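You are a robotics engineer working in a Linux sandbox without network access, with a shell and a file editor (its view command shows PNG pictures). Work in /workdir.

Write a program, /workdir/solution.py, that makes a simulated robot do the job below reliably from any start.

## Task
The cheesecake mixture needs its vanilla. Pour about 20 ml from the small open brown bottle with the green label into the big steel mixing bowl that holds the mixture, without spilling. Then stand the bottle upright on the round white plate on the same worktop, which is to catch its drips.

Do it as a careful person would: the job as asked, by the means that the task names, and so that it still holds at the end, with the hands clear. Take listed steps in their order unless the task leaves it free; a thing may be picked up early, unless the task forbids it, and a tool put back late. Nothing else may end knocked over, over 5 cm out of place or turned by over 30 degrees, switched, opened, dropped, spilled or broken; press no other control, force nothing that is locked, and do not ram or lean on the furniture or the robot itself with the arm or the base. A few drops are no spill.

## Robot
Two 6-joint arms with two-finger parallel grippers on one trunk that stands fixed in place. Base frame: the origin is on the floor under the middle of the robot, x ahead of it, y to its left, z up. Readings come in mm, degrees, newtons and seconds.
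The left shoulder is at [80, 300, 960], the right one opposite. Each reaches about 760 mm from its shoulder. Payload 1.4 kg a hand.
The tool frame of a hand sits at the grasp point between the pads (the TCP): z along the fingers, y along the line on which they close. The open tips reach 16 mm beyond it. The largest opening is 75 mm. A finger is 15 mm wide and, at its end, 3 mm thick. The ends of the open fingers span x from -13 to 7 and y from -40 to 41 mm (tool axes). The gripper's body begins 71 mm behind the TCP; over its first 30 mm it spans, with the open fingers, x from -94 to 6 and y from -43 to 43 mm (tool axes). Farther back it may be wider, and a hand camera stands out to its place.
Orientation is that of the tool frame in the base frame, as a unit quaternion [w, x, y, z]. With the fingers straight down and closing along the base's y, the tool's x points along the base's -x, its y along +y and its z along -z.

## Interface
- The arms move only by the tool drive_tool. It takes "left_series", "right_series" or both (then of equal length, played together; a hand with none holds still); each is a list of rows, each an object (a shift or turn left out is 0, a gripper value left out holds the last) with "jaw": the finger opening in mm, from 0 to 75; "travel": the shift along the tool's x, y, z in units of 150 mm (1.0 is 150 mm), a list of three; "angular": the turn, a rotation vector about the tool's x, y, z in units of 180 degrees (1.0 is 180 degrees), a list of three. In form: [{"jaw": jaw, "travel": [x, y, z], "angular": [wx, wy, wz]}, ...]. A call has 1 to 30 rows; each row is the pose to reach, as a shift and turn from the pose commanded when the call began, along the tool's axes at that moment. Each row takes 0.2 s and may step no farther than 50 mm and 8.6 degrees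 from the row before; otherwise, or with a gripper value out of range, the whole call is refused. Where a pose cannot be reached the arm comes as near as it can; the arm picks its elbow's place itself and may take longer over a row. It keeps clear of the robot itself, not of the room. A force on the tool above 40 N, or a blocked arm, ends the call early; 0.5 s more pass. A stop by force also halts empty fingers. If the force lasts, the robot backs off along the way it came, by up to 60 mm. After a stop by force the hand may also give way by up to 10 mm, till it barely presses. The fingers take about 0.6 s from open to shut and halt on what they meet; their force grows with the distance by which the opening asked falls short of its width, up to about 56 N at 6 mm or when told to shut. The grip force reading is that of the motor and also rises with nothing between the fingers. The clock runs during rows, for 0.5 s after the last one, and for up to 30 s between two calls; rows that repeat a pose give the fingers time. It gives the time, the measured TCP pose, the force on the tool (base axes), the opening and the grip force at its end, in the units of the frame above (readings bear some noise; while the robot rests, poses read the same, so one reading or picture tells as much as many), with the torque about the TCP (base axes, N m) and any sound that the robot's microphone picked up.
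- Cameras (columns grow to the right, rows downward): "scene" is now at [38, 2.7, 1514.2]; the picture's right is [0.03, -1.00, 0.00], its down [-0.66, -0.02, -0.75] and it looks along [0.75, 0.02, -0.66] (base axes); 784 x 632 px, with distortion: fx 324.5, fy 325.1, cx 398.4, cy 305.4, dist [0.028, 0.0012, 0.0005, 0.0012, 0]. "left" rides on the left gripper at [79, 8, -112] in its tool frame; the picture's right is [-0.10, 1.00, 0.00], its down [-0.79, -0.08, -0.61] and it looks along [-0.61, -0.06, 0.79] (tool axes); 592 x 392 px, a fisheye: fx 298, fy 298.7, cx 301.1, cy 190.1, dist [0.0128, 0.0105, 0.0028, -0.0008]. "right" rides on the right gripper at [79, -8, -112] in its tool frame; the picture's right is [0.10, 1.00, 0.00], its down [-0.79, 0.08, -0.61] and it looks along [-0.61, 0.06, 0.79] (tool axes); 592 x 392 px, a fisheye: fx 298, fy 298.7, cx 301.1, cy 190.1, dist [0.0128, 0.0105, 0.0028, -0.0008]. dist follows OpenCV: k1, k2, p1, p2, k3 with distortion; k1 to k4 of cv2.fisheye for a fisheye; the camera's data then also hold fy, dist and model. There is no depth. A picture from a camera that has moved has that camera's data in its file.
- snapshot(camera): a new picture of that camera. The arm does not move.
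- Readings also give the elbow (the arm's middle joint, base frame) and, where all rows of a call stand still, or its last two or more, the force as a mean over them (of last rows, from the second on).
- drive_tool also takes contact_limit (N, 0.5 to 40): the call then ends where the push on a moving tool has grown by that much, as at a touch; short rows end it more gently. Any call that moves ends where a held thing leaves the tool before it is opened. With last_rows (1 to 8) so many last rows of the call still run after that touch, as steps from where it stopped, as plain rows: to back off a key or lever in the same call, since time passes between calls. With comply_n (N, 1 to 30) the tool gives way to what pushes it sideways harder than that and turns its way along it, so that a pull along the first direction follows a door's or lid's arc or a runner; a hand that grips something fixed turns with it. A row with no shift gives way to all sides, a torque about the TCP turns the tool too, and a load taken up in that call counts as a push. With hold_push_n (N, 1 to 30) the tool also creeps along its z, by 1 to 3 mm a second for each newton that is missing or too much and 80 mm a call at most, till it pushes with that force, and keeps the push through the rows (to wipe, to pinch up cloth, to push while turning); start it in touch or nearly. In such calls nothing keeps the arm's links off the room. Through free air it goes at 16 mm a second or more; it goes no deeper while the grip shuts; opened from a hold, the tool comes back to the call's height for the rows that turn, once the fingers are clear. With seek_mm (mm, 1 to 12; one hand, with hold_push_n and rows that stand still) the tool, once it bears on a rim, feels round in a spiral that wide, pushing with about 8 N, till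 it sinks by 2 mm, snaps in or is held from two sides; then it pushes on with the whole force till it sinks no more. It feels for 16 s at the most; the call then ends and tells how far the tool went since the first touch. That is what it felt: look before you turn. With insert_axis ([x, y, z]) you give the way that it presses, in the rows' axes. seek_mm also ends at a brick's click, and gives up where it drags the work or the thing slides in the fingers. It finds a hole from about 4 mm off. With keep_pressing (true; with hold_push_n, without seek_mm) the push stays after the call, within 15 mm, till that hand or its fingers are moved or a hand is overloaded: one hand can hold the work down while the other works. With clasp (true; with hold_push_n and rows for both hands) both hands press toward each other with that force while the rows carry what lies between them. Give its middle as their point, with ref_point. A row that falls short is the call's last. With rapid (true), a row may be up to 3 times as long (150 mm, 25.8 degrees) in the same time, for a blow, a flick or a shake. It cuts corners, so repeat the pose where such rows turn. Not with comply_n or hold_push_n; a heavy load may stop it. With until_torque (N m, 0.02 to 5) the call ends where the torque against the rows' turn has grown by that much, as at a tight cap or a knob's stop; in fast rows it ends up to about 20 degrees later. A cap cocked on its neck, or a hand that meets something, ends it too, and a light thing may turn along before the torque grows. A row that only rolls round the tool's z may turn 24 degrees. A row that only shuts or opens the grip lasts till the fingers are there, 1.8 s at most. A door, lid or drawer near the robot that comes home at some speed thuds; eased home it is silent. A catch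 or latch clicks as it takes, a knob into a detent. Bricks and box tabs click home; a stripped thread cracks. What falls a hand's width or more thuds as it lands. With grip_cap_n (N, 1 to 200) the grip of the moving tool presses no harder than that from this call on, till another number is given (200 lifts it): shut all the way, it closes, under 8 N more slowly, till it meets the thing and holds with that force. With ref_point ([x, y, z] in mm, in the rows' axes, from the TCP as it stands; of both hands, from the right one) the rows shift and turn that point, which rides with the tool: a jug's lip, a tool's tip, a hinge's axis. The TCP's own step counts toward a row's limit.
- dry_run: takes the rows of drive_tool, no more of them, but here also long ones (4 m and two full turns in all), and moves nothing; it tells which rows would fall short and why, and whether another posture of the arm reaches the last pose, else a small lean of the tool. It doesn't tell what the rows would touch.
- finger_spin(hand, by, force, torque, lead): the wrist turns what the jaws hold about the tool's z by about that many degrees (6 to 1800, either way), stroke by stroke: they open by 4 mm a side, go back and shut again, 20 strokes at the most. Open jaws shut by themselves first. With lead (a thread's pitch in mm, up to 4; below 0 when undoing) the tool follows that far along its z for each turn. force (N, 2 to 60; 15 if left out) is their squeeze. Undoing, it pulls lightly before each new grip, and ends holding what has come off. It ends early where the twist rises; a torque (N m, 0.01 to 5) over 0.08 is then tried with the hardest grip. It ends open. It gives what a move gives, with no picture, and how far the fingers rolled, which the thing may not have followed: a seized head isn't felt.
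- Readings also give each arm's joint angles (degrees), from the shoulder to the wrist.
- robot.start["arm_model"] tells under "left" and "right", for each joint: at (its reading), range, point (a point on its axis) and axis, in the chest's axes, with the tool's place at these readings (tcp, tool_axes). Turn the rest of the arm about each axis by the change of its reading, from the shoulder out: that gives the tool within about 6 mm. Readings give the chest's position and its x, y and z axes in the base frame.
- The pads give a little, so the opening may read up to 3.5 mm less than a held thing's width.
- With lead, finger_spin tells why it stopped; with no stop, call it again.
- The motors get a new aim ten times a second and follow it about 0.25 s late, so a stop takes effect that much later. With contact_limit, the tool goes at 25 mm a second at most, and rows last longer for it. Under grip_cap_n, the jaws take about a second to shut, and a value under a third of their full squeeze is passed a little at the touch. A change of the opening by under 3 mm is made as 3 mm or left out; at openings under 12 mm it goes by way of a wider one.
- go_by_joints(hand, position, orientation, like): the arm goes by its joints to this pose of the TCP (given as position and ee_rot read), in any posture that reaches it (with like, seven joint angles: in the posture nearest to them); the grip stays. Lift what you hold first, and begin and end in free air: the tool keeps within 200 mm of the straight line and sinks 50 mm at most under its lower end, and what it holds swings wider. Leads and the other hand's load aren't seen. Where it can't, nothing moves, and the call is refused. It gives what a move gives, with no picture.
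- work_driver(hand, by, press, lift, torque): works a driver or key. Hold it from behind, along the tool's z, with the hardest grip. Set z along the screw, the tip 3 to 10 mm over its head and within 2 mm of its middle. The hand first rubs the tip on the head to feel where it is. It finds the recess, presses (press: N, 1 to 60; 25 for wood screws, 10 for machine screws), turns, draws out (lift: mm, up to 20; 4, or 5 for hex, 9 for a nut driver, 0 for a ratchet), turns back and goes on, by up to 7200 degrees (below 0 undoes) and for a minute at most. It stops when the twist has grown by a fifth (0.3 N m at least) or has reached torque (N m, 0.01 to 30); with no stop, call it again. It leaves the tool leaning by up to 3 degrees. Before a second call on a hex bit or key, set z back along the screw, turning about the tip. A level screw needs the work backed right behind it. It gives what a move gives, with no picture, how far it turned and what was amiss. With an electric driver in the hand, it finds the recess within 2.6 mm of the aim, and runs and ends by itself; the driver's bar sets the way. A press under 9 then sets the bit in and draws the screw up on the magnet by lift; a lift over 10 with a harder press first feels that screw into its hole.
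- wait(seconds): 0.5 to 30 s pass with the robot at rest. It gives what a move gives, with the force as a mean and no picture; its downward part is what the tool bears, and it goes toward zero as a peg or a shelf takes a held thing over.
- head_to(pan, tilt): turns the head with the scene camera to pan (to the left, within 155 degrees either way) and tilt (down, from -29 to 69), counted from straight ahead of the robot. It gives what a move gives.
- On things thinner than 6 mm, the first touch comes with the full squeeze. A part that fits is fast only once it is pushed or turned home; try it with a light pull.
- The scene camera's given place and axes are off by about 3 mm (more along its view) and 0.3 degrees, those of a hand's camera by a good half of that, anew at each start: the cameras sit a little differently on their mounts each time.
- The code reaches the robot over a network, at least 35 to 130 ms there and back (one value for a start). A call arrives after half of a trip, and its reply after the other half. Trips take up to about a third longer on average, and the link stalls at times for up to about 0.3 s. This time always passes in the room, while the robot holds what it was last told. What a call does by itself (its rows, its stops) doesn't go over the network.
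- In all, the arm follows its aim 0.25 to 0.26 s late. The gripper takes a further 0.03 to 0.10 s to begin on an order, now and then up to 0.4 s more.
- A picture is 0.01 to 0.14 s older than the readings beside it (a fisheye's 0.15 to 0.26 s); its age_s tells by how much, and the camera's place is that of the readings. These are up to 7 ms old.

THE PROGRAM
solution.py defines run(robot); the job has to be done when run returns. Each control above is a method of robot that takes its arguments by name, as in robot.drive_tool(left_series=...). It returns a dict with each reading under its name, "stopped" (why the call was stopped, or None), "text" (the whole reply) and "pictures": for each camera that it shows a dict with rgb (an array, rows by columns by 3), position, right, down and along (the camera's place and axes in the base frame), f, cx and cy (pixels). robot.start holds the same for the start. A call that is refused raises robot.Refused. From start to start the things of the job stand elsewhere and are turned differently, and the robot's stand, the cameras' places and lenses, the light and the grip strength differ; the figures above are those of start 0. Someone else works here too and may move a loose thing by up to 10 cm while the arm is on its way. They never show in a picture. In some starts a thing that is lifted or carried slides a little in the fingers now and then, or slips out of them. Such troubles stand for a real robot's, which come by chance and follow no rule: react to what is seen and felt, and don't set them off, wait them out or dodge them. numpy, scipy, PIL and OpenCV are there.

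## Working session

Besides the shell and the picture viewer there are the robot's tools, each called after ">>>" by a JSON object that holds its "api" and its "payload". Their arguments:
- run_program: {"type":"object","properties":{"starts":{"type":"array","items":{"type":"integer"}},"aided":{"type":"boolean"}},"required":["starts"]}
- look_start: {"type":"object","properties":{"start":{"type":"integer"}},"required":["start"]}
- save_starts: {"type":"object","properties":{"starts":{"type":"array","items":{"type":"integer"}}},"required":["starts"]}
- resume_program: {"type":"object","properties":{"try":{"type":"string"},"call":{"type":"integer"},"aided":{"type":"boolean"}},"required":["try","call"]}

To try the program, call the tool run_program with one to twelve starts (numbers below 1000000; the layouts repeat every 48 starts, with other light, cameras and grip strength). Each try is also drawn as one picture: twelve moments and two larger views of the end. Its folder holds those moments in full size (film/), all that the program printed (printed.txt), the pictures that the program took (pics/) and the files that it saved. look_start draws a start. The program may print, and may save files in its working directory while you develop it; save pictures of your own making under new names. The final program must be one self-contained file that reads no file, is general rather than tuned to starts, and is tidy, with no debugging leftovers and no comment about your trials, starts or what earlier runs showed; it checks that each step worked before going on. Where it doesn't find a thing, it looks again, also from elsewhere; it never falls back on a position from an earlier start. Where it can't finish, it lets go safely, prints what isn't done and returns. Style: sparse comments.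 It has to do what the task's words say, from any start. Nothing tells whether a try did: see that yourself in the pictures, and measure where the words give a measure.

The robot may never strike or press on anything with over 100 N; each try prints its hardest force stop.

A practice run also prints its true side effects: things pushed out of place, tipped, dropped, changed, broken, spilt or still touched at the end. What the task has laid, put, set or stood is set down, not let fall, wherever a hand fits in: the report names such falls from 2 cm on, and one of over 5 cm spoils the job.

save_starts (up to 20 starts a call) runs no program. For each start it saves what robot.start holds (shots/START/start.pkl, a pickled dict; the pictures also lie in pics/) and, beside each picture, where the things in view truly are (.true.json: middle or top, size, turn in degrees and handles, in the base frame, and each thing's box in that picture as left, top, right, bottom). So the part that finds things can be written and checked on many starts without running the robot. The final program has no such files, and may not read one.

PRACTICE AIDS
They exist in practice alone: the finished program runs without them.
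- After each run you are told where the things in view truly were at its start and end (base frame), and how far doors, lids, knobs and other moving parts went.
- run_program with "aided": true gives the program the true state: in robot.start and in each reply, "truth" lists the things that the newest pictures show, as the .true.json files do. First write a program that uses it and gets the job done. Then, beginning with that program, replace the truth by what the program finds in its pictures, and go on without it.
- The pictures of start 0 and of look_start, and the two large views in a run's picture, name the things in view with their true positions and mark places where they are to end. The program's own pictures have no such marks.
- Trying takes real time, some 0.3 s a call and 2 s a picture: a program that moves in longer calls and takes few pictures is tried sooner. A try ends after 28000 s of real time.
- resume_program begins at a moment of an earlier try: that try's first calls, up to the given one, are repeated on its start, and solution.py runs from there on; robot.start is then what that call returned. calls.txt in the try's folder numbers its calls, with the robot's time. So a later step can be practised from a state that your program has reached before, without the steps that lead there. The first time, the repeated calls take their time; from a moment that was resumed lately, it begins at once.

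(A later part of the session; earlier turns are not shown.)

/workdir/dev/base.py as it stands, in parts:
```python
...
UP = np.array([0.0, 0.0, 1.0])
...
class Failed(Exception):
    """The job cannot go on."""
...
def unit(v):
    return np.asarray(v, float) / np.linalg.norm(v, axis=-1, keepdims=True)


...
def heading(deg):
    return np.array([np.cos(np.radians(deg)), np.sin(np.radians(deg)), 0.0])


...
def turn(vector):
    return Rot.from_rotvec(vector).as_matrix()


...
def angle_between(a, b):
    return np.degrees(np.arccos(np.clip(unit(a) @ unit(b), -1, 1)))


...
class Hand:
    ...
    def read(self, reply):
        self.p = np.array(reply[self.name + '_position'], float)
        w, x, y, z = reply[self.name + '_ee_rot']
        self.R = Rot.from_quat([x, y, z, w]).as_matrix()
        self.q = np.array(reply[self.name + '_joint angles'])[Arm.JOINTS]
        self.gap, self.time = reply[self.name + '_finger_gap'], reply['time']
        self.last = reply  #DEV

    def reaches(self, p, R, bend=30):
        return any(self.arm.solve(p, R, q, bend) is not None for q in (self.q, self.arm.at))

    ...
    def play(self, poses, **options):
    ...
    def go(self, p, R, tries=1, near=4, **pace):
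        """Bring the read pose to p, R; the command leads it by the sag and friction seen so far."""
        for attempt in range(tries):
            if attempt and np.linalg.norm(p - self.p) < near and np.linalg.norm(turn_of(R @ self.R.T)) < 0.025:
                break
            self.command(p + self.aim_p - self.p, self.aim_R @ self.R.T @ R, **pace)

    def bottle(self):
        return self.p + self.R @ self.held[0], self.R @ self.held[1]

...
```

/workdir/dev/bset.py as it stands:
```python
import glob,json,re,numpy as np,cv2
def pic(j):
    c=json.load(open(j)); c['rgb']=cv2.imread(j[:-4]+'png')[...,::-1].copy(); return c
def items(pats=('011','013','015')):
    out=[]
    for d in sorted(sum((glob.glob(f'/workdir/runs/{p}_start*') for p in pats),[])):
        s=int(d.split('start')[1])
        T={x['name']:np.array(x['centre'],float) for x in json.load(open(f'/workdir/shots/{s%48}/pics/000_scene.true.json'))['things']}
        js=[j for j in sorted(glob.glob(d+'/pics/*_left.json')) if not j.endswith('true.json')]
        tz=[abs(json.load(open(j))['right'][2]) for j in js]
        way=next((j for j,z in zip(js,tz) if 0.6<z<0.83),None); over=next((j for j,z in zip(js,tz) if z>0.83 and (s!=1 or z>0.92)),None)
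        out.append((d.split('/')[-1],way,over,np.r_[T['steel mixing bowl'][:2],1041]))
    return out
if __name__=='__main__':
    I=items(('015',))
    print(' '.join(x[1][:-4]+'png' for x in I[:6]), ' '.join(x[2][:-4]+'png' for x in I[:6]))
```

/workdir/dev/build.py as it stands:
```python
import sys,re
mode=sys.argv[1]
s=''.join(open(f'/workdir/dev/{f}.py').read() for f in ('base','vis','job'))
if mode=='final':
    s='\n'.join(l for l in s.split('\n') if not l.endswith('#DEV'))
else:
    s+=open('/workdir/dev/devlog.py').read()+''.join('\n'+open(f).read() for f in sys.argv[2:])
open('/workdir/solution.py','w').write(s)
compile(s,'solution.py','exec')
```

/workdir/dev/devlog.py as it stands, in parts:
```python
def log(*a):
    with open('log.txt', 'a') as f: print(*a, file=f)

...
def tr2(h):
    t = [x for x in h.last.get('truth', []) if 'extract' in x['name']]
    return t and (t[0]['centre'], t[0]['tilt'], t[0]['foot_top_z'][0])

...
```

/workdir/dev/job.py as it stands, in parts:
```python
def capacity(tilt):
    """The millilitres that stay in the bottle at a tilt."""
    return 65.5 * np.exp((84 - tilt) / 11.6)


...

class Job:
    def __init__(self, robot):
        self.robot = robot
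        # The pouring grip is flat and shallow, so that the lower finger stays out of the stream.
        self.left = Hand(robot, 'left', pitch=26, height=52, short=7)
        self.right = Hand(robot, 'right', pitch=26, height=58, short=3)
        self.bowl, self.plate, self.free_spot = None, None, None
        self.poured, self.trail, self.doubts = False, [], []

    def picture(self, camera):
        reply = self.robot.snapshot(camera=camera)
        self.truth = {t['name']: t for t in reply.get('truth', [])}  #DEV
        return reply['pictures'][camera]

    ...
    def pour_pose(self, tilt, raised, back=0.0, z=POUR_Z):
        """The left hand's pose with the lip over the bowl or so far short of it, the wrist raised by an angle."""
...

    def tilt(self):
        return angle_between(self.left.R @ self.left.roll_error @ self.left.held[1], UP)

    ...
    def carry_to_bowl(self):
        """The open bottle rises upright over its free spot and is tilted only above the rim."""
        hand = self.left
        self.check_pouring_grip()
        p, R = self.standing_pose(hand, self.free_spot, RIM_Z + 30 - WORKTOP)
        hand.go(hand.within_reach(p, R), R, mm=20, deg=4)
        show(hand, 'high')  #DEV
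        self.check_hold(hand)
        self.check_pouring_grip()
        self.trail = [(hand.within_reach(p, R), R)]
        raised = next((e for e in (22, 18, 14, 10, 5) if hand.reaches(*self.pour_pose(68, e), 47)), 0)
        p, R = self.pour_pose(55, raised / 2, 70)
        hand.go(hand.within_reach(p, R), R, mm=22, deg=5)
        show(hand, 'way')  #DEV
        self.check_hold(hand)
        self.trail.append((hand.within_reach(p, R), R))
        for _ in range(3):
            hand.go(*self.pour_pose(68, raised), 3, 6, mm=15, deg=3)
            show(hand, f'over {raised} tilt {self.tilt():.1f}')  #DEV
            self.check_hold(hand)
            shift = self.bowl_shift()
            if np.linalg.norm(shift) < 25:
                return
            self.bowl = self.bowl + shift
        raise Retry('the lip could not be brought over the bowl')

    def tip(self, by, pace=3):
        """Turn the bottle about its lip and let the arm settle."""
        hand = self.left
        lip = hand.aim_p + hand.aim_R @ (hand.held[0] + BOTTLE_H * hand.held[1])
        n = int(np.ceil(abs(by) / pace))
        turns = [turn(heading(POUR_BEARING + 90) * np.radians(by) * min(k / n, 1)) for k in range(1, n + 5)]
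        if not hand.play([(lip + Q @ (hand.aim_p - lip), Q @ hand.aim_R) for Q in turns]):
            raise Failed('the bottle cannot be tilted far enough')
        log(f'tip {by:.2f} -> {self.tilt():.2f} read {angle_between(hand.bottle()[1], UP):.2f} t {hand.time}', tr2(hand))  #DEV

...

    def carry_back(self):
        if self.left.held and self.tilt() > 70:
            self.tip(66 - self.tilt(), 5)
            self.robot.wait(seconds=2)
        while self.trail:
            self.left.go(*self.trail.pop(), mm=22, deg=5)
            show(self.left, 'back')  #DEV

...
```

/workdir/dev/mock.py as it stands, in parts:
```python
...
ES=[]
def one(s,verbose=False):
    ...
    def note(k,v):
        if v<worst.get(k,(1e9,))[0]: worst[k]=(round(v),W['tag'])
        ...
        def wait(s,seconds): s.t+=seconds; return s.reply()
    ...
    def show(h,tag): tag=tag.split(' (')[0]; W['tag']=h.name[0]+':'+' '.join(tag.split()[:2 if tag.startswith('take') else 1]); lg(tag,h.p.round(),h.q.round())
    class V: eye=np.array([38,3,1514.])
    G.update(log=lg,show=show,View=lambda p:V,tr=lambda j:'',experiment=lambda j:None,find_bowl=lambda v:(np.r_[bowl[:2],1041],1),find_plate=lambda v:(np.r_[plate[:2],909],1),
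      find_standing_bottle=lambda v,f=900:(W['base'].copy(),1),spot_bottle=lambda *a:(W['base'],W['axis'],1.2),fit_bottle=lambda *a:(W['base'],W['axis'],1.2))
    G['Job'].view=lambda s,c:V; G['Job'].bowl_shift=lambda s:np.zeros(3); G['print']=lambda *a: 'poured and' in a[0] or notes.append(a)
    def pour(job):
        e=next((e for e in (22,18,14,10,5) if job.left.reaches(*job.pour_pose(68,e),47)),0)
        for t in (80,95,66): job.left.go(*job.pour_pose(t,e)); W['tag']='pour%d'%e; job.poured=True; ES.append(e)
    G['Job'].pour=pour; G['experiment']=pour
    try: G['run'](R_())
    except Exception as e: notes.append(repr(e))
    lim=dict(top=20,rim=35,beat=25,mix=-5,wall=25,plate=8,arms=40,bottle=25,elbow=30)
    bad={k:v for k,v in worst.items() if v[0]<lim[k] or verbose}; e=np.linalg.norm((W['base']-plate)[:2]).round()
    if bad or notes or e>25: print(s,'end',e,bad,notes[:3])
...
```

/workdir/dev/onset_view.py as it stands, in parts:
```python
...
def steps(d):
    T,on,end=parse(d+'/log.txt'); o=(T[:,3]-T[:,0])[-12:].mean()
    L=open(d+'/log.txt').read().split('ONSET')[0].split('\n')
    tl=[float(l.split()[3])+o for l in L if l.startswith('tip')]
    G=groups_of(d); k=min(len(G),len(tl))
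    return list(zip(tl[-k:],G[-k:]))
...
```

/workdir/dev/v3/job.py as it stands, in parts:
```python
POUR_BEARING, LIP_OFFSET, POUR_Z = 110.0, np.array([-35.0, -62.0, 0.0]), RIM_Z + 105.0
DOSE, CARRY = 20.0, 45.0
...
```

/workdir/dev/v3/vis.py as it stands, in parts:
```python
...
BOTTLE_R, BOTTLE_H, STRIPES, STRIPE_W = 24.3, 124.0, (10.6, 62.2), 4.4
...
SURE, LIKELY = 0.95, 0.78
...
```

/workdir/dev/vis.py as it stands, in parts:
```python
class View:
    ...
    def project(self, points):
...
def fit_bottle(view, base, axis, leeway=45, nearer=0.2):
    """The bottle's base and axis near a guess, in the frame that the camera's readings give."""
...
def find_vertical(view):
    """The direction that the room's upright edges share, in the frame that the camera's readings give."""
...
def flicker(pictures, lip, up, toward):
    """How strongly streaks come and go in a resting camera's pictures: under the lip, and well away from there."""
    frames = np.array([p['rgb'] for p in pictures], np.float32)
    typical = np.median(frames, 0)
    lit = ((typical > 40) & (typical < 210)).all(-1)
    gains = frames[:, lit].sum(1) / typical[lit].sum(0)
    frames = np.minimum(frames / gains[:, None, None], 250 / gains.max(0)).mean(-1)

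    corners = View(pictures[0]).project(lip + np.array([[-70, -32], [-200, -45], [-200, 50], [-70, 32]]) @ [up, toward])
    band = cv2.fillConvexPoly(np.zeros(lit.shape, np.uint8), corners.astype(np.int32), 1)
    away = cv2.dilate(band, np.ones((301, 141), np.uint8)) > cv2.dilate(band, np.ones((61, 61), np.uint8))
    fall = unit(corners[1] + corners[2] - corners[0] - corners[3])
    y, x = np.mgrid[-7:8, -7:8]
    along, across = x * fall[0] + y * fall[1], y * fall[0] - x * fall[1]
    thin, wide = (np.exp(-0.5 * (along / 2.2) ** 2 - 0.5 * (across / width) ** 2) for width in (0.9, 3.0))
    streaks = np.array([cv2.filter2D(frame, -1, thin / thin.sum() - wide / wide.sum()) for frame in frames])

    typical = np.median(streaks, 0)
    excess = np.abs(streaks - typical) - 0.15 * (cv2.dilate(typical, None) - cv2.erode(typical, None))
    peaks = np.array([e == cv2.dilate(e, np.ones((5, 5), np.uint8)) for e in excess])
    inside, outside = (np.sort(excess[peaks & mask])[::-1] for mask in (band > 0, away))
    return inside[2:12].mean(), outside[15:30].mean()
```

```bash
cd /workdir && cat > dev/dd8.py <<'E'
import sys,re,pickle; sys.path.insert(0,'/workdir/dev')
from onset_view import steps
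from bset import pic
exec(open('/workdir/dev/base.py').read()+open('/workdir/dev/vis.py').read())
C=np.array([[-0.10,1.0,0],[-0.79,-0.08,-0.61],[-0.61,-0.06,0.79]])
def geometry(p):
    v=View(p); up=find_vertical(v)[0]
    R=Rot.from_matrix(v.axes.T@C).as_matrix(); tcp=v.eye-R@[79,8,-112]
    ax=R@[-np.cos(.46),0,-np.sin(.46)]
    return tcp+72*ax+7*R[:,2],up
def peaks_of(pictures, lip, up, toward, edge=0.15):
    frames = np.array([p['rgb'] for p in pictures], np.float32)
    typical = np.median(frames, 0)
    lit = ((typical > 40) & (typical < 210)).all(-1)
    gains = frames[:, lit].sum(1) / typical[lit].sum(0)
    frames = np.minimum(frames / gains[:, None, None], 250 / gains.max(0)).mean(-1)
    corners = View(pictures[0]).project(lip + np.array([[-70, -32], [-200, -45], [-200, 50], [-70, 32]]) @ [up, toward])
    band = cv2.fillConvexPoly(np.zeros(lit.shape, np.uint8), corners.astype(np.int32), 1)
    away = cv2.dilate(band, np.ones((301, 141), np.uint8)) > cv2.dilate(band, np.ones((61, 61), np.uint8))
    fall = unit(corners[1] + corners[2] - corners[0] - corners[3])
    y, x = np.mgrid[-7:8, -7:8]
    along, across = x * fall[0] + y * fall[1], y * fall[0] - x * fall[1]
    thin, wide = (np.exp(-0.5 * (along / 2.2) ** 2 - 0.5 * (across / width) ** 2) for width in (0.9, 3.0))
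    streaks = np.array([cv2.filter2D(frame, -1, thin / thin.sum() - wide / wide.sum()) for frame in frames])
    typical = np.median(streaks, 0)
    excess = np.abs(streaks - typical) - edge * (cv2.dilate(typical, None) - cv2.erode(typical, None))
    peaks = np.array([e == cv2.dilate(e, np.ones((5, 5), np.uint8)) for e in excess])
    return [[np.sort(e[p & m])[::-1][:40] for e,p in zip(excess,peaks)] for m in (band > 0, away)]
if __name__=='__main__':
  for d in sys.argv[1:]:
    print(d)
    for t,g in steps(d)[-12:]:
        P=[pic(j) for j in g]; I,O=peaks_of(P,*geometry(P[-1]),heading(110))
        al=lambda X,a,b:np.sort(np.concatenate(X))[::-1][a:b].mean()
        print(f'{t:.2f}',' '.join(f'{x[:3].mean():4.1f}' for x in I),'|',f'{al(I[1:],2,12):.1f} {al(I[1:],10,30):.1f} out {al(O[1:],2,12):.1f} {al(O[1:],30,60):.1f}')
E
python3 dev/dd8.py runs/019_start{43,1,9,12}
```

```text
runs/019_start43
80.25  5.6  4.9  4.0  4.1  3.2  2.2  3.5  2.7  3.8  4.0  4.6 | 4.4 3.5 out 4.7 2.8
80.46  6.5  6.4  6.3  5.9  5.0  3.4  2.7  2.7  3.4  5.2  4.9 | 6.2 4.0 out 4.5 2.6
81.09 10.8  5.3  5.5  4.8  3.3  4.1  3.6  4.8  4.6  3.8  4.9 | 5.5 4.0 out 4.9 2.9
81.27  4.9  4.0  3.9  4.4  4.5  0.8  1.1  1.7  2.8  3.1  3.0 | 4.4 2.4 out 4.4 2.8
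81.69 11.3  4.6  4.3 10.2  3.9  3.8  3.3  3.0  2.8  2.4  3.2 | 5.3 2.9 out 5.5 3.0
82.17 14.4 16.3  9.1 18.5 19.2  2.0  2.3  2.3  3.6  4.3  5.0 | 16.5 8.4 out 4.0 2.3
82.40 18.4 14.4 19.5 23.6 16.9 21.1 18.8 18.1 22.3 18.5 13.7 | 23.1 16.6 out 6.1 2.9
82.85 14.4 19.7  7.2  9.8  8.7 14.6 17.1  2.4 14.3 14.3  7.4 | 17.3 11.9 out 4.1 2.2
83.34 15.1 12.8 19.6 15.7 16.6  2.6 25.0  9.5 21.1 12.6 15.9 | 19.9 14.4 out 5.7 3.0
83.76 26.9 14.8 20.5  9.0 19.5 17.0 21.9 14.5 23.3 14.6 18.9 | 21.8 15.0 out 4.4 1.9
84.17 29.8  5.0  5.1  4.9  9.5 16.6 12.2 12.4  9.7 18.6  7.8 | 14.5 8.5 out 8.5 2.2
84.59 16.1 13.6 15.1 18.8 13.9 12.5 17.2 19.5 16.3 14.7 17.3 | 20.3 13.0 out 5.7 2.6
runs/019_start1
81.09  9.3  7.6  5.7  4.7  4.3  4.2  4.3  3.2  3.7  4.1  6.3 | 6.1 4.3 out 5.7 3.3
81.93  9.0  5.2  4.5  3.7  3.4  2.2  2.5  3.5  4.1  4.4  5.0 | 4.8 3.4 out 4.6 2.8
82.06 13.8  5.2  5.1  3.0  3.3  2.8  3.3  5.7  6.2  7.0  7.4 | 6.5 3.7 out 4.5 2.7
82.52 15.3 11.5 10.7 15.1  9.9  4.3 10.6 13.1 10.5  3.9  9.6 | 13.0 8.7 out 7.0 2.9
82.95 20.4  9.7  5.8  8.1  8.9  3.8  2.5  3.1  3.5  4.2  3.6 | 7.2 4.7 out 4.9 2.8
83.21 22.6 14.3  7.4  9.8 10.4 16.0 10.7 11.1 10.8 10.8 11.3 | 14.5 10.1 out 8.3 4.4
83.75 17.8 12.9 16.5 16.8 11.3 23.6 12.2 16.8 11.9 10.2 11.4 | 17.3 12.1 out 7.2 3.5
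84.11 20.7 21.9 12.8 11.7 11.9 17.6 13.9 10.1 11.4  9.2 14.5 | 21.1 10.2 out 5.6 3.6
84.50 17.8 12.3 12.1  7.5 13.7 13.0 11.4 11.8  6.5 11.1  9.5 | 15.0 8.4 out 8.6 4.0
84.78 20.1 15.4 15.2  2.4 24.1  2.9  2.8  7.1  2.3  6.9  8.3 | 15.1 8.0 out 9.2 4.1
85.39  9.8  5.7  6.1 14.4 16.4  6.4  3.6  9.5 11.1 10.0  7.4 | 13.7 7.1 out 7.8 2.8
85.72  8.1 10.9  8.0  8.7  6.4 12.4 14.1 14.2 13.4 12.7 12.4 | 14.1 10.2 out 5.9 2.8
runs/019_start9
82.19  3.5  3.8  3.6  2.3  2.1  2.4  2.6  2.5  2.6  3.1  3.2 | 3.4 2.7 out 6.6 2.6
82.60  4.8  4.6  3.4  2.3  2.0  2.8  4.0  3.4  3.0  2.9  3.0 | 4.0 2.9 out 4.5 2.4
83.08  5.3  3.1  2.8  2.6  2.2  2.0  2.1  2.3  2.8  2.6  3.0 | 3.0 2.4 out 4.5 2.3
83.43  7.1  9.4  7.8  6.0  5.2  6.4  2.4  4.1  5.7  4.5  5.2 | 8.6 4.8 out 7.5 3.3
83.88  8.6  8.5  6.3  9.2 12.1  7.5  7.4 12.2 13.9  9.0  7.9 | 11.2 7.8 out 5.9 3.0
84.35 14.6 10.9 12.6 17.1  9.7 14.2 10.5  8.3  8.3  8.7  7.7 | 13.2 8.7 out 4.8 2.2
84.73 11.1  3.2 11.6  9.6  8.7  8.8  8.3  4.7  8.3  3.6  3.5 | 10.0 6.0 out 5.2 2.4
85.21  6.2  7.5  8.5  8.0  2.6  2.1  2.1  2.3  3.1  3.4  3.4 | 6.7 3.1 out 7.1 2.9
85.21  3.4  3.1  2.7  2.2  2.8  1.8  2.3  2.8  3.1  4.6  5.1 | 3.6 2.7 out 4.7 2.5
85.71 10.0 13.6  7.6 10.0 19.0  9.3  9.0 17.1  7.5  8.9  8.4 | 13.6 9.0 out 4.7 2.3
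86.12 10.8 11.2  8.1 16.5 15.3  5.9  8.7 12.0  3.9  6.5 11.2 | 12.5 7.7 out 5.5 2.8
86.53  7.2 13.4 15.7 14.3 12.4  9.6  5.1  9.8 10.0 10.7  4.1 | 14.3 7.4 out 5.8 2.6
runs/019_start12
84.04  6.0  3.4  1.7  1.8  1.2  1.0  0.8  1.0  2.5  3.4  3.4 | 2.9 1.5 out 4.5 1.8
84.07  8.5  7.7  8.2  2.3  2.4  2.3  2.1  2.0  1.7  2.1  3.5 | 6.5 4.3 out 6.4 3.1
84.51  4.5  3.7  3.8  2.6  2.5  0.6  0.6  1.7  1.9  2.0  2.0 | 3.2 1.7 out 4.1 1.2
85.06  2.6  5.0  4.1  2.9  1.8  3.7  2.7  2.7  2.1  2.9  3.1 | 3.8 2.6 out 5.4 2.8
85.22  3.4  3.2  2.7  2.3  1.2  1.1  2.7  3.4  3.4  3.5  3.3 | 3.6 2.6 out 4.4 2.0
85.66  1.3  1.7  1.2  1.4 14.7 13.2  1.0  1.4  1.2  1.3  1.8 | 9.4 2.0 out 2.7 1.1
86.16 14.1  7.9  4.5  7.5  2.3  0.7  0.6  0.9  1.1  1.3  1.2 | 4.9 1.7 out 2.8 1.3
86.24  7.8 16.3 13.8  4.7 14.4 13.4  3.2  9.8 16.3 12.9 18.9 | 17.3 10.8 out 4.3 2.3
86.77 13.5 12.7 13.0  9.2 14.1  9.2 14.2 13.4 16.3 12.2 10.4 | 16.3 11.2 out 5.7 1.8
87.33  2.3  1.2 14.3 11.3 15.4 11.1 12.2 16.4 39.4 15.0 15.7 | 23.2 13.5 out 2.8 1.0
87.89 17.8 30.1 33.6 15.5 16.2  4.4 12.5 19.0 19.9  7.3 26.6 | 25.3 14.0 out 2.0 0.9
88.00 18.9 19.9 20.6 14.2 12.7  9.6 10.5 22.0  3.8 16.3 21.9 | 19.9 15.7 out 40.8 22.4
```

```bash
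cd /workdir && python3 - <<'E'
j=open('dev/job.py').read()
a=j.index("def capacity"); e=j.index("class Job")
j='''def dosing_angle(onset):
    """How much further the bottle tilts after its first drops to give the dose; a low level gives less a degree."""
    return 0.55 + DOSE / (5.3 - 0.14 * (onset - 82))


'''+j[e:]
j=j.replace('''    def tilt(self):''','''    def rolled(self, p, R, by):
        """The pose after a turn of the last joint alone that tilts the bottle by so many degrees."""
        pivot = p + R @ self.left.arm.wrist
        Q = turn(R[:, 2] * np.radians(by) / (R[:, 2] @ heading(POUR_BEARING + 90)))
        return pivot + Q @ (p - pivot), Q @ R

    def tilt(self):''')
j=j.replace("raised = next((e for e in (22, 18, 14, 10, 5) if hand.reaches(*self.pour_pose(68, e), 47)), 0)",
 "raised = next((e for e in (22, 18, 14, 10, 5) if hand.reaches(*self.rolled(*self.pour_pose(82, e), 11), 55)), 0)")
j=j.replace("hand.go(*self.pour_pose(68, raised), 3, 6, mm=15, deg=3)","hand.go(*self.rolled(*self.pour_pose(82, raised), -14), 3, 6, mm=15, deg=3)")
a=j.index("    def tip("); e=j.index("    def carry_back")
j=j[:a]+'''    def tip(self, by, pace=2):
        """Only the wrist turns, as a jerk of the arm would slop the liquid and shake the camera."""
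        hand, n = self.left, int(np.ceil(abs(by) / pace))
        if not hand.play([self.rolled(hand.aim_p, hand.aim_R, part) for part in np.linspace(0, by, n + 1)[1:]]):
            raise Failed('the bottle cannot be tilted far enough')
        log(f'tip {by:.2f} -> {self.tilt():.2f} read {angle_between(hand.bottle()[1], UP):.2f} t {hand.time}', tr2(hand), hand.q)  #DEV

    def watch(self):
        """Nine pictures from the left hand once it has come to rest."""
        pictures = []
        for _ in range(20):
            pictures.append(self.picture('left'))
            if len(pictures) >= 11 and np.ptp([p['position'] for p in pictures[-10:]], axis=0).max() < 0.4:
                break
        return pictures[-9:]

    def flow(self, pictures, up):
        base, axis = self.left.bottle()
        return flicker(pictures, base + BOTTLE_H * axis, up, heading(POUR_BEARING))

    def gauge(self):
        """While nothing runs yet: the true vertical, the error of the read tilt and the pictures' own flicker."""
        ups, errors, calm = [], [], []
        for tilt in (73.5, 75, 76.5, 78):
            self.tip(max(0.5, tilt - self.tilt() - np.median(errors or [0])))
            pictures = self.watch()
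            view = View(pictures[-1])
            _, axis, score = fit_bottle(view, *self.left.bottle(), 12, 0.08)
            up, support = find_vertical(view)
            log('  tilt error', round(angle_between(axis, up) - self.tilt(), 2), round(score, 2), round(support), np.degrees(up[:2]).round(1))  #DEV
            if score > LIKELY and support > 400:
                ups.append(up)
                errors.append(angle_between(axis, up) - self.tilt())
            calm.append(self.flow(pictures, np.median(ups or [UP], 0))[0])
        log('calm', np.round(calm, 1))  #DEV
        return np.median(ups or [UP], 0), np.median(errors or [0]), np.median(calm)

    def pour(self):
        """Tilt in small steps until drops are seen; the dose is then a matter of the further tilt."""
        up, error, calm = self.gauge()
        tilts, wet = [self.tilt()], [False]
        while sum(wet[-4:]) < 2:
            if self.tilt() + error > 93:
                raise Failed('nothing was seen to run from the bottle')
            self.tip(0.8 if self.tilt() + error < 80 else 0.4)
            inside, outside = self.flow(self.watch(), up)
            tilts.append(self.tilt())
            wet.append(inside > max(4.5, 1.8 * calm, 2.2 + outside))
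            log('  flow', round(inside / max(4.5, 1.8 * calm, 2.2 + outside), 2), 'of', 5, round(inside, 1), round(outside, 1), round(calm, 1))  #DEV
        self.poured = True
        first = wet.index(True, -4)
        onset = np.mean(tilts[first - 1:first + 1])
        goal = onset + dosing_angle(onset + error)
        log('ONSET', round(onset, 2), 'error', round(error, 2))  #DEV
        for _ in range(12):
            if goal - self.tilt() < 0.12:
                break
            self.tip(min(0.9, goal - self.tilt()))
        self.left.read(self.robot.wait(seconds=6))
        log('END', round(self.tilt(), 2), 'goal', round(goal, 2), self.left.time)  #DEV

'''+j[e:]
open('dev/job.py','w').write(j)
v=open('dev/vis.py').read()
v=v.replace("return inside[2:12].mean(), outside[15:30].mean()","return inside[10:30].mean(), outside[30:60].mean()")
open('dev/vis.py','w').write(v)
m=open('dev/mock.py').read()
a=m.index("        e=next((e for e in (22"); e=m.index("    G['Job'].pour=pour")
m=m[:a]+'''        e=next((e for e in (22,18,14,10,5) if job.left.reaches(*job.rolled(*job.pour_pose(82,e),11),55)),0); W['tag']='pour%d'%e; ES.append(e)
        for t in (80,93): job.tip(t-job.tilt()); job.poured=True
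        note('q7',118-job.left.q[5])
'''+m[e:]
m=m.replace("lim=dict(top=20","lim=dict(q7=8,top=20")
open('dev/mock.py','w').write(m)
E
python3 dev/build.py dev && python3 dev/mock.py; grep -h dumped runs/012*/log.txt runs/017*/log.txt | cut -c1-60
```

```text
3 end 0.0 {'q7': (7, 'pour22')} []
5 end 0.0 {'q7': (7, 'pour22')} []
8 end 0.0 {'q7': (7, 'pour22')} []
24 end 0.0 {'q7': (7, 'pour22')} []
25 end 0.0 {'q7': (7, 'pour22')} []
31 end 0.0 {'rim': (22, 'l:lift')} []
40 end 8.0 {'elbow': (27, 'l:via')} []
41 end 8.0 {'q7': (7, 'pour22')} []
44 end 16.0 {'elbow': (26, 'l:via')} []
Counter({22: 41, 14: 7})
dumped ([634.0, 5.0, 1016.0], 111, 965.0) [ 640.    0. 1015.
dumped ([579.0, -32.0, 1026.0], 109, 974.0) [ 597.  -32. 101
dumped ([566.0, -8.0, 1000.0], 110, 949.0) [ 561.   -6. 1010
dumped ([560.0, -70.0, 1033.0], 110, 982.0) [ 565.  -59. 102
dumped ([610.0, -40.0, 1016.0], 113, 964.0) [ 600.  -29. 102
dumped ([595.0, -35.0, 1038.0], 113, 988.0) [ 596.  -36. 103
dumped ([622.0, -37.0, 976.0], 105, 933.0) [ 596.  -35. 1007
dumped ([642.0, 11.0, 1017.0], 111, 966.0) [ 643.   -3. 1020
dumped ([579.0, -20.0, 1010.0], 110, 961.0) [ 596.  -31. 100
dumped ([574.0, 1.0, 997.0], 111, 946.0) [ 564.   -7. 1011.]
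dumped ([568.0, -61.0, 1009.0], 109, 957.0) [ 569.  -61. 100
dumped ([618.0, -28.0, 1013.0], 112, 961.0) [ 601.  -30. 102
dumped ([568.0, -61.0, 1007.0], 109, 959.0) [ 564.  -69. 101
dumped ([568.0, -69.0, 1019.0], 112, 964.0) [ 555.  -67. 102
dumped ([601.0, -31.0, 1010.0], 113, 958.0) [ 600.  -37. 101
```

```bash
cd /workdir && cat dev/base.py
```

```text
from contextlib import suppress

import cv2
import numpy as np
from scipy.spatial.transform import Rotation as Rot

UP = np.array([0.0, 0.0, 1.0])
WORKTOP = 900.0
BOTTLE_R, BOTTLE_H, NECK_H, STRIPES, STRIPE_W = 24.3, 124.0, 102.0, (10.6, 62.2), 4.4
BOWL_R, RIM_W, RIM_Z = 142.0, 12.0, WORKTOP + 141.0
PLATE_R, PLATE_RIM_Z, PLATE_WELL_Z = 99.0, WORKTOP + 19.0, WORKTOP + 9.0
SURE, LIKELY, BOTTLE_SEEN, PLATE_SEEN, BOWL_SEEN = 0.95, 0.78, 0.53, 0.38, 0.35
POUR_BEARING, LIP_OFFSET, POUR_Z = 110.0, np.array([-35.0, -62.0, 0.0]), RIM_Z + 105.0
DOSE, CARRY = 20.0, 45.0
HEAD_POSES = [(0, 42), (15, 48), (-15, 48), (0, 32)]


class Failed(Exception):
    """The job cannot go on."""


class Retry(Exception):
    """Something is not as expected: make the bottle safe, look again and take it anew."""


def unit(v):
    return np.asarray(v, float) / np.linalg.norm(v, axis=-1, keepdims=True)


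def flat(v):
    return np.array([v[0], v[1], 0.0])


def apart(a, b):
    return np.linalg.norm(flat(a - b))


def heading(deg):
    return np.array([np.cos(np.radians(deg)), np.sin(np.radians(deg)), 0.0])


def bearing(v):
    return np.degrees(np.arctan2(v[1], v[0]))


def turn(vector):
    return Rot.from_rotvec(vector).as_matrix()


def turn_of(R):
    return Rot.from_matrix(R).as_rotvec()


def turn_between(a, b):
    normal = np.cross(unit(a), unit(b))
    return turn(normal / np.sinc(angle_between(a, b) / 180))


def angle_between(a, b):
    return np.degrees(np.arccos(np.clip(unit(a) @ unit(b), -1, 1)))


def grip_frame(axis, to_hand, pitch):
    """Tool axes for a side grip on something with this axis, the fingers pitched toward its foot."""
    to_hand = unit(to_hand - (to_hand @ axis) * axis)
    c, s = np.cos(np.radians(pitch)), np.sin(np.radians(pitch))
    x, z = s * to_hand - c * axis, -c * to_hand - s * axis
    return np.array([x, np.cross(z, x), z]).T


class Arm:
    JOINTS = [0, 1, 3, 4, 5, 6]

    def __init__(self, start, name):
        m, j = start['arm_model'][name], self.JOINTS
        chest, axes = np.array(start['chest position']), np.array(start['chest axes'])
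        self.at, self.range = np.array(m['at'])[j], np.array(m['range'])[j]
        self.points = np.array(m['point'])[j] @ axes + chest
        self.axes = unit(np.array(m['axis'])[j] @ axes)
        self.tcp = np.array(m['tcp']) @ axes + chest
        self.R = Rot.from_matrix((np.array(m['tool_axes']) @ axes).T).as_matrix()
        self.shoulder = np.r_[self.points[0, :2], self.points[1, 2]]
        self.wrist = self.R.T @ (self.points[-1] - self.tcp)

    def forward(self, q):
        R, t, points, axes = np.eye(3), np.zeros(3), [], []
        for p, a, angle in zip(self.points, self.axes, np.radians(q - self.at)):
            points.append(R @ p + t)
            axes.append(R @ a)
            step = cv2.Rodrigues(a * angle)[0]
            t, R = t + R @ (p - step @ p), R @ step
        return R @ self.tcp + t, R @ self.R, np.array(points), np.array(axes)

    def solve(self, p, R, q, bend):
        low, high = self.range[:, 0] + 3, self.range[:, 1] - 3
        low[2] = bend
        q = np.clip(q, low, high)
        for _ in range(30):
            at, frame, points, axes = self.forward(q)
            miss = np.r_[p - at, 200 * cv2.Rodrigues(R @ frame.T)[0].ravel()]
            if np.linalg.norm(miss) < 0.5:
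                return q
            J = np.vstack([np.cross(axes, at - points).T, 200 * axes.T])
            step = np.degrees(np.linalg.solve(J.T @ J + 25 * np.eye(6), J.T @ miss))
            q = np.clip(q + step * min(1, 20 / np.abs(step).max()), low, high)
        return None


class Hand:
    def __init__(self, robot, name, pitch, height, short):
        self.robot, self.name = robot, name
        self.pitch, self.height, self.short = pitch, height, short
        self.arm = Arm(robot.start, name)
        self.read(robot.start)
        self.aim_p, self.aim_R = self.p, self.R
        self.jaw = float(np.clip(round(self.gap), 0, 75))
        self.held, self.width, self.offset = None, 0.0, np.zeros(3)
        self.vertical, self.roll_error = UP, np.eye(3)
        ahead = unit([1, -np.sign(self.arm.shoulder[1]) * 0.15, 0])
        self.rest = flat(self.arm.shoulder) + 245 * ahead + 990 * UP, grip_frame(UP, -ahead, 66)

    def read(self, reply):
        self.p = np.array(reply[self.name + '_position'], float)
        w, x, y, z = reply[self.name + '_ee_rot']
        self.R = Rot.from_quat([x, y, z, w]).as_matrix()
        self.q = np.array(reply[self.name + '_joint angles'])[Arm.JOINTS]
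        self.gap, self.time = reply[self.name + '_finger_gap'], reply['time']
        self.last = reply  #DEV

    def reaches(self, p, R, bend=30):
        return any(self.arm.solve(p, R, q, bend) is not None for q in (self.q, self.arm.at))

    def within_reach(self, p, R, bend=35):
        inward = unit(flat(self.arm.shoulder - p))
        for d in range(0, 300, 10):
            if self.reaches(p + d * inward, R, bend):
                return p + d * inward
        raise Failed(f'the {self.name} arm cannot reach a pose on its way')

    def series(self, poses):
        rows = [{'jaw': self.jaw,
                 'travel': (self.aim_R.T @ (p - self.aim_p) / 150).tolist(),
                 'angular': (turn_of(self.aim_R.T @ R) / np.pi).tolist()} for p, R in poses]
        return {self.name + '_series': rows}

    def play(self, poses, **options):
        lead, twist = self.aim_p - self.p, self.aim_R @ self.R.T
        reply = self.robot.drive_tool(**self.series(poses), **options)
        self.read(reply)
        odd = [l for l in reply['text'].split('\n') if not l.startswith(('left', 'right', 'time', 'chest', 'head')) or 'short' in l]  #DEV
        if odd: log('ODD', odd)  #DEV
        if reply['stopped']:
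            self.aim_p, self.aim_R = self.p, self.R
        elif 'out of reach' in reply['text']:
            self.aim_p, self.aim_R = self.p + lead, twist @ self.R
        else:
            self.aim_p, self.aim_R = poses[-1]
        if self.held and self.gap < self.width - 7:
            (base, axis), self.width = self.held, self.gap
            self.held = (base - (base @ axis + NECK_H) * axis, axis) if self.gap > 12 else None
            raise Retry('the bottle slid down to its neck' if self.held else 'the bottle slipped from the fingers')
        if reply['stopped']:
            raise Failed(f'the {self.name} arm was stopped: {reply["stopped"]}')
        return 'out of reach' not in reply['text']

    def command(self, p, R, mm=30, deg=6):
        p0, R0 = self.aim_p, self.aim_R
        w = turn_of(R @ R0.T)
        n = int(np.ceil(max(1, np.linalg.norm(p - p0) / mm, np.degrees(np.linalg.norm(w)) / deg)))
        poses = [(p0 + (p - p0) * k / n, turn(w * k / n) @ R0) for k in range(1, n + 1)]
        return all(self.play(poses[i:i + 30]) for i in range(0, n, 30))

    def shift(self, by, **pace):
        return self.command(self.aim_p + by, self.aim_R, **pace)

    def go(self, p, R, tries=1, near=4, **pace):
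        """Bring the read pose to p, R; the command leads it by the sag and friction seen so far."""
        for attempt in range(tries):
            if attempt and np.linalg.norm(p - self.p) < near and np.linalg.norm(turn_of(R @ self.R.T)) < 0.025:
                break
            self.command(p + self.aim_p - self.p, self.aim_R @ self.R.T @ R, **pace)

    def bottle(self):
        return self.p + self.R @ self.held[0], self.R @ self.held[1]

    def set_jaw(self, jaw, rows=3):
        self.jaw = float(jaw)
        self.play([(self.aim_p, self.aim_R)] * rows)
```

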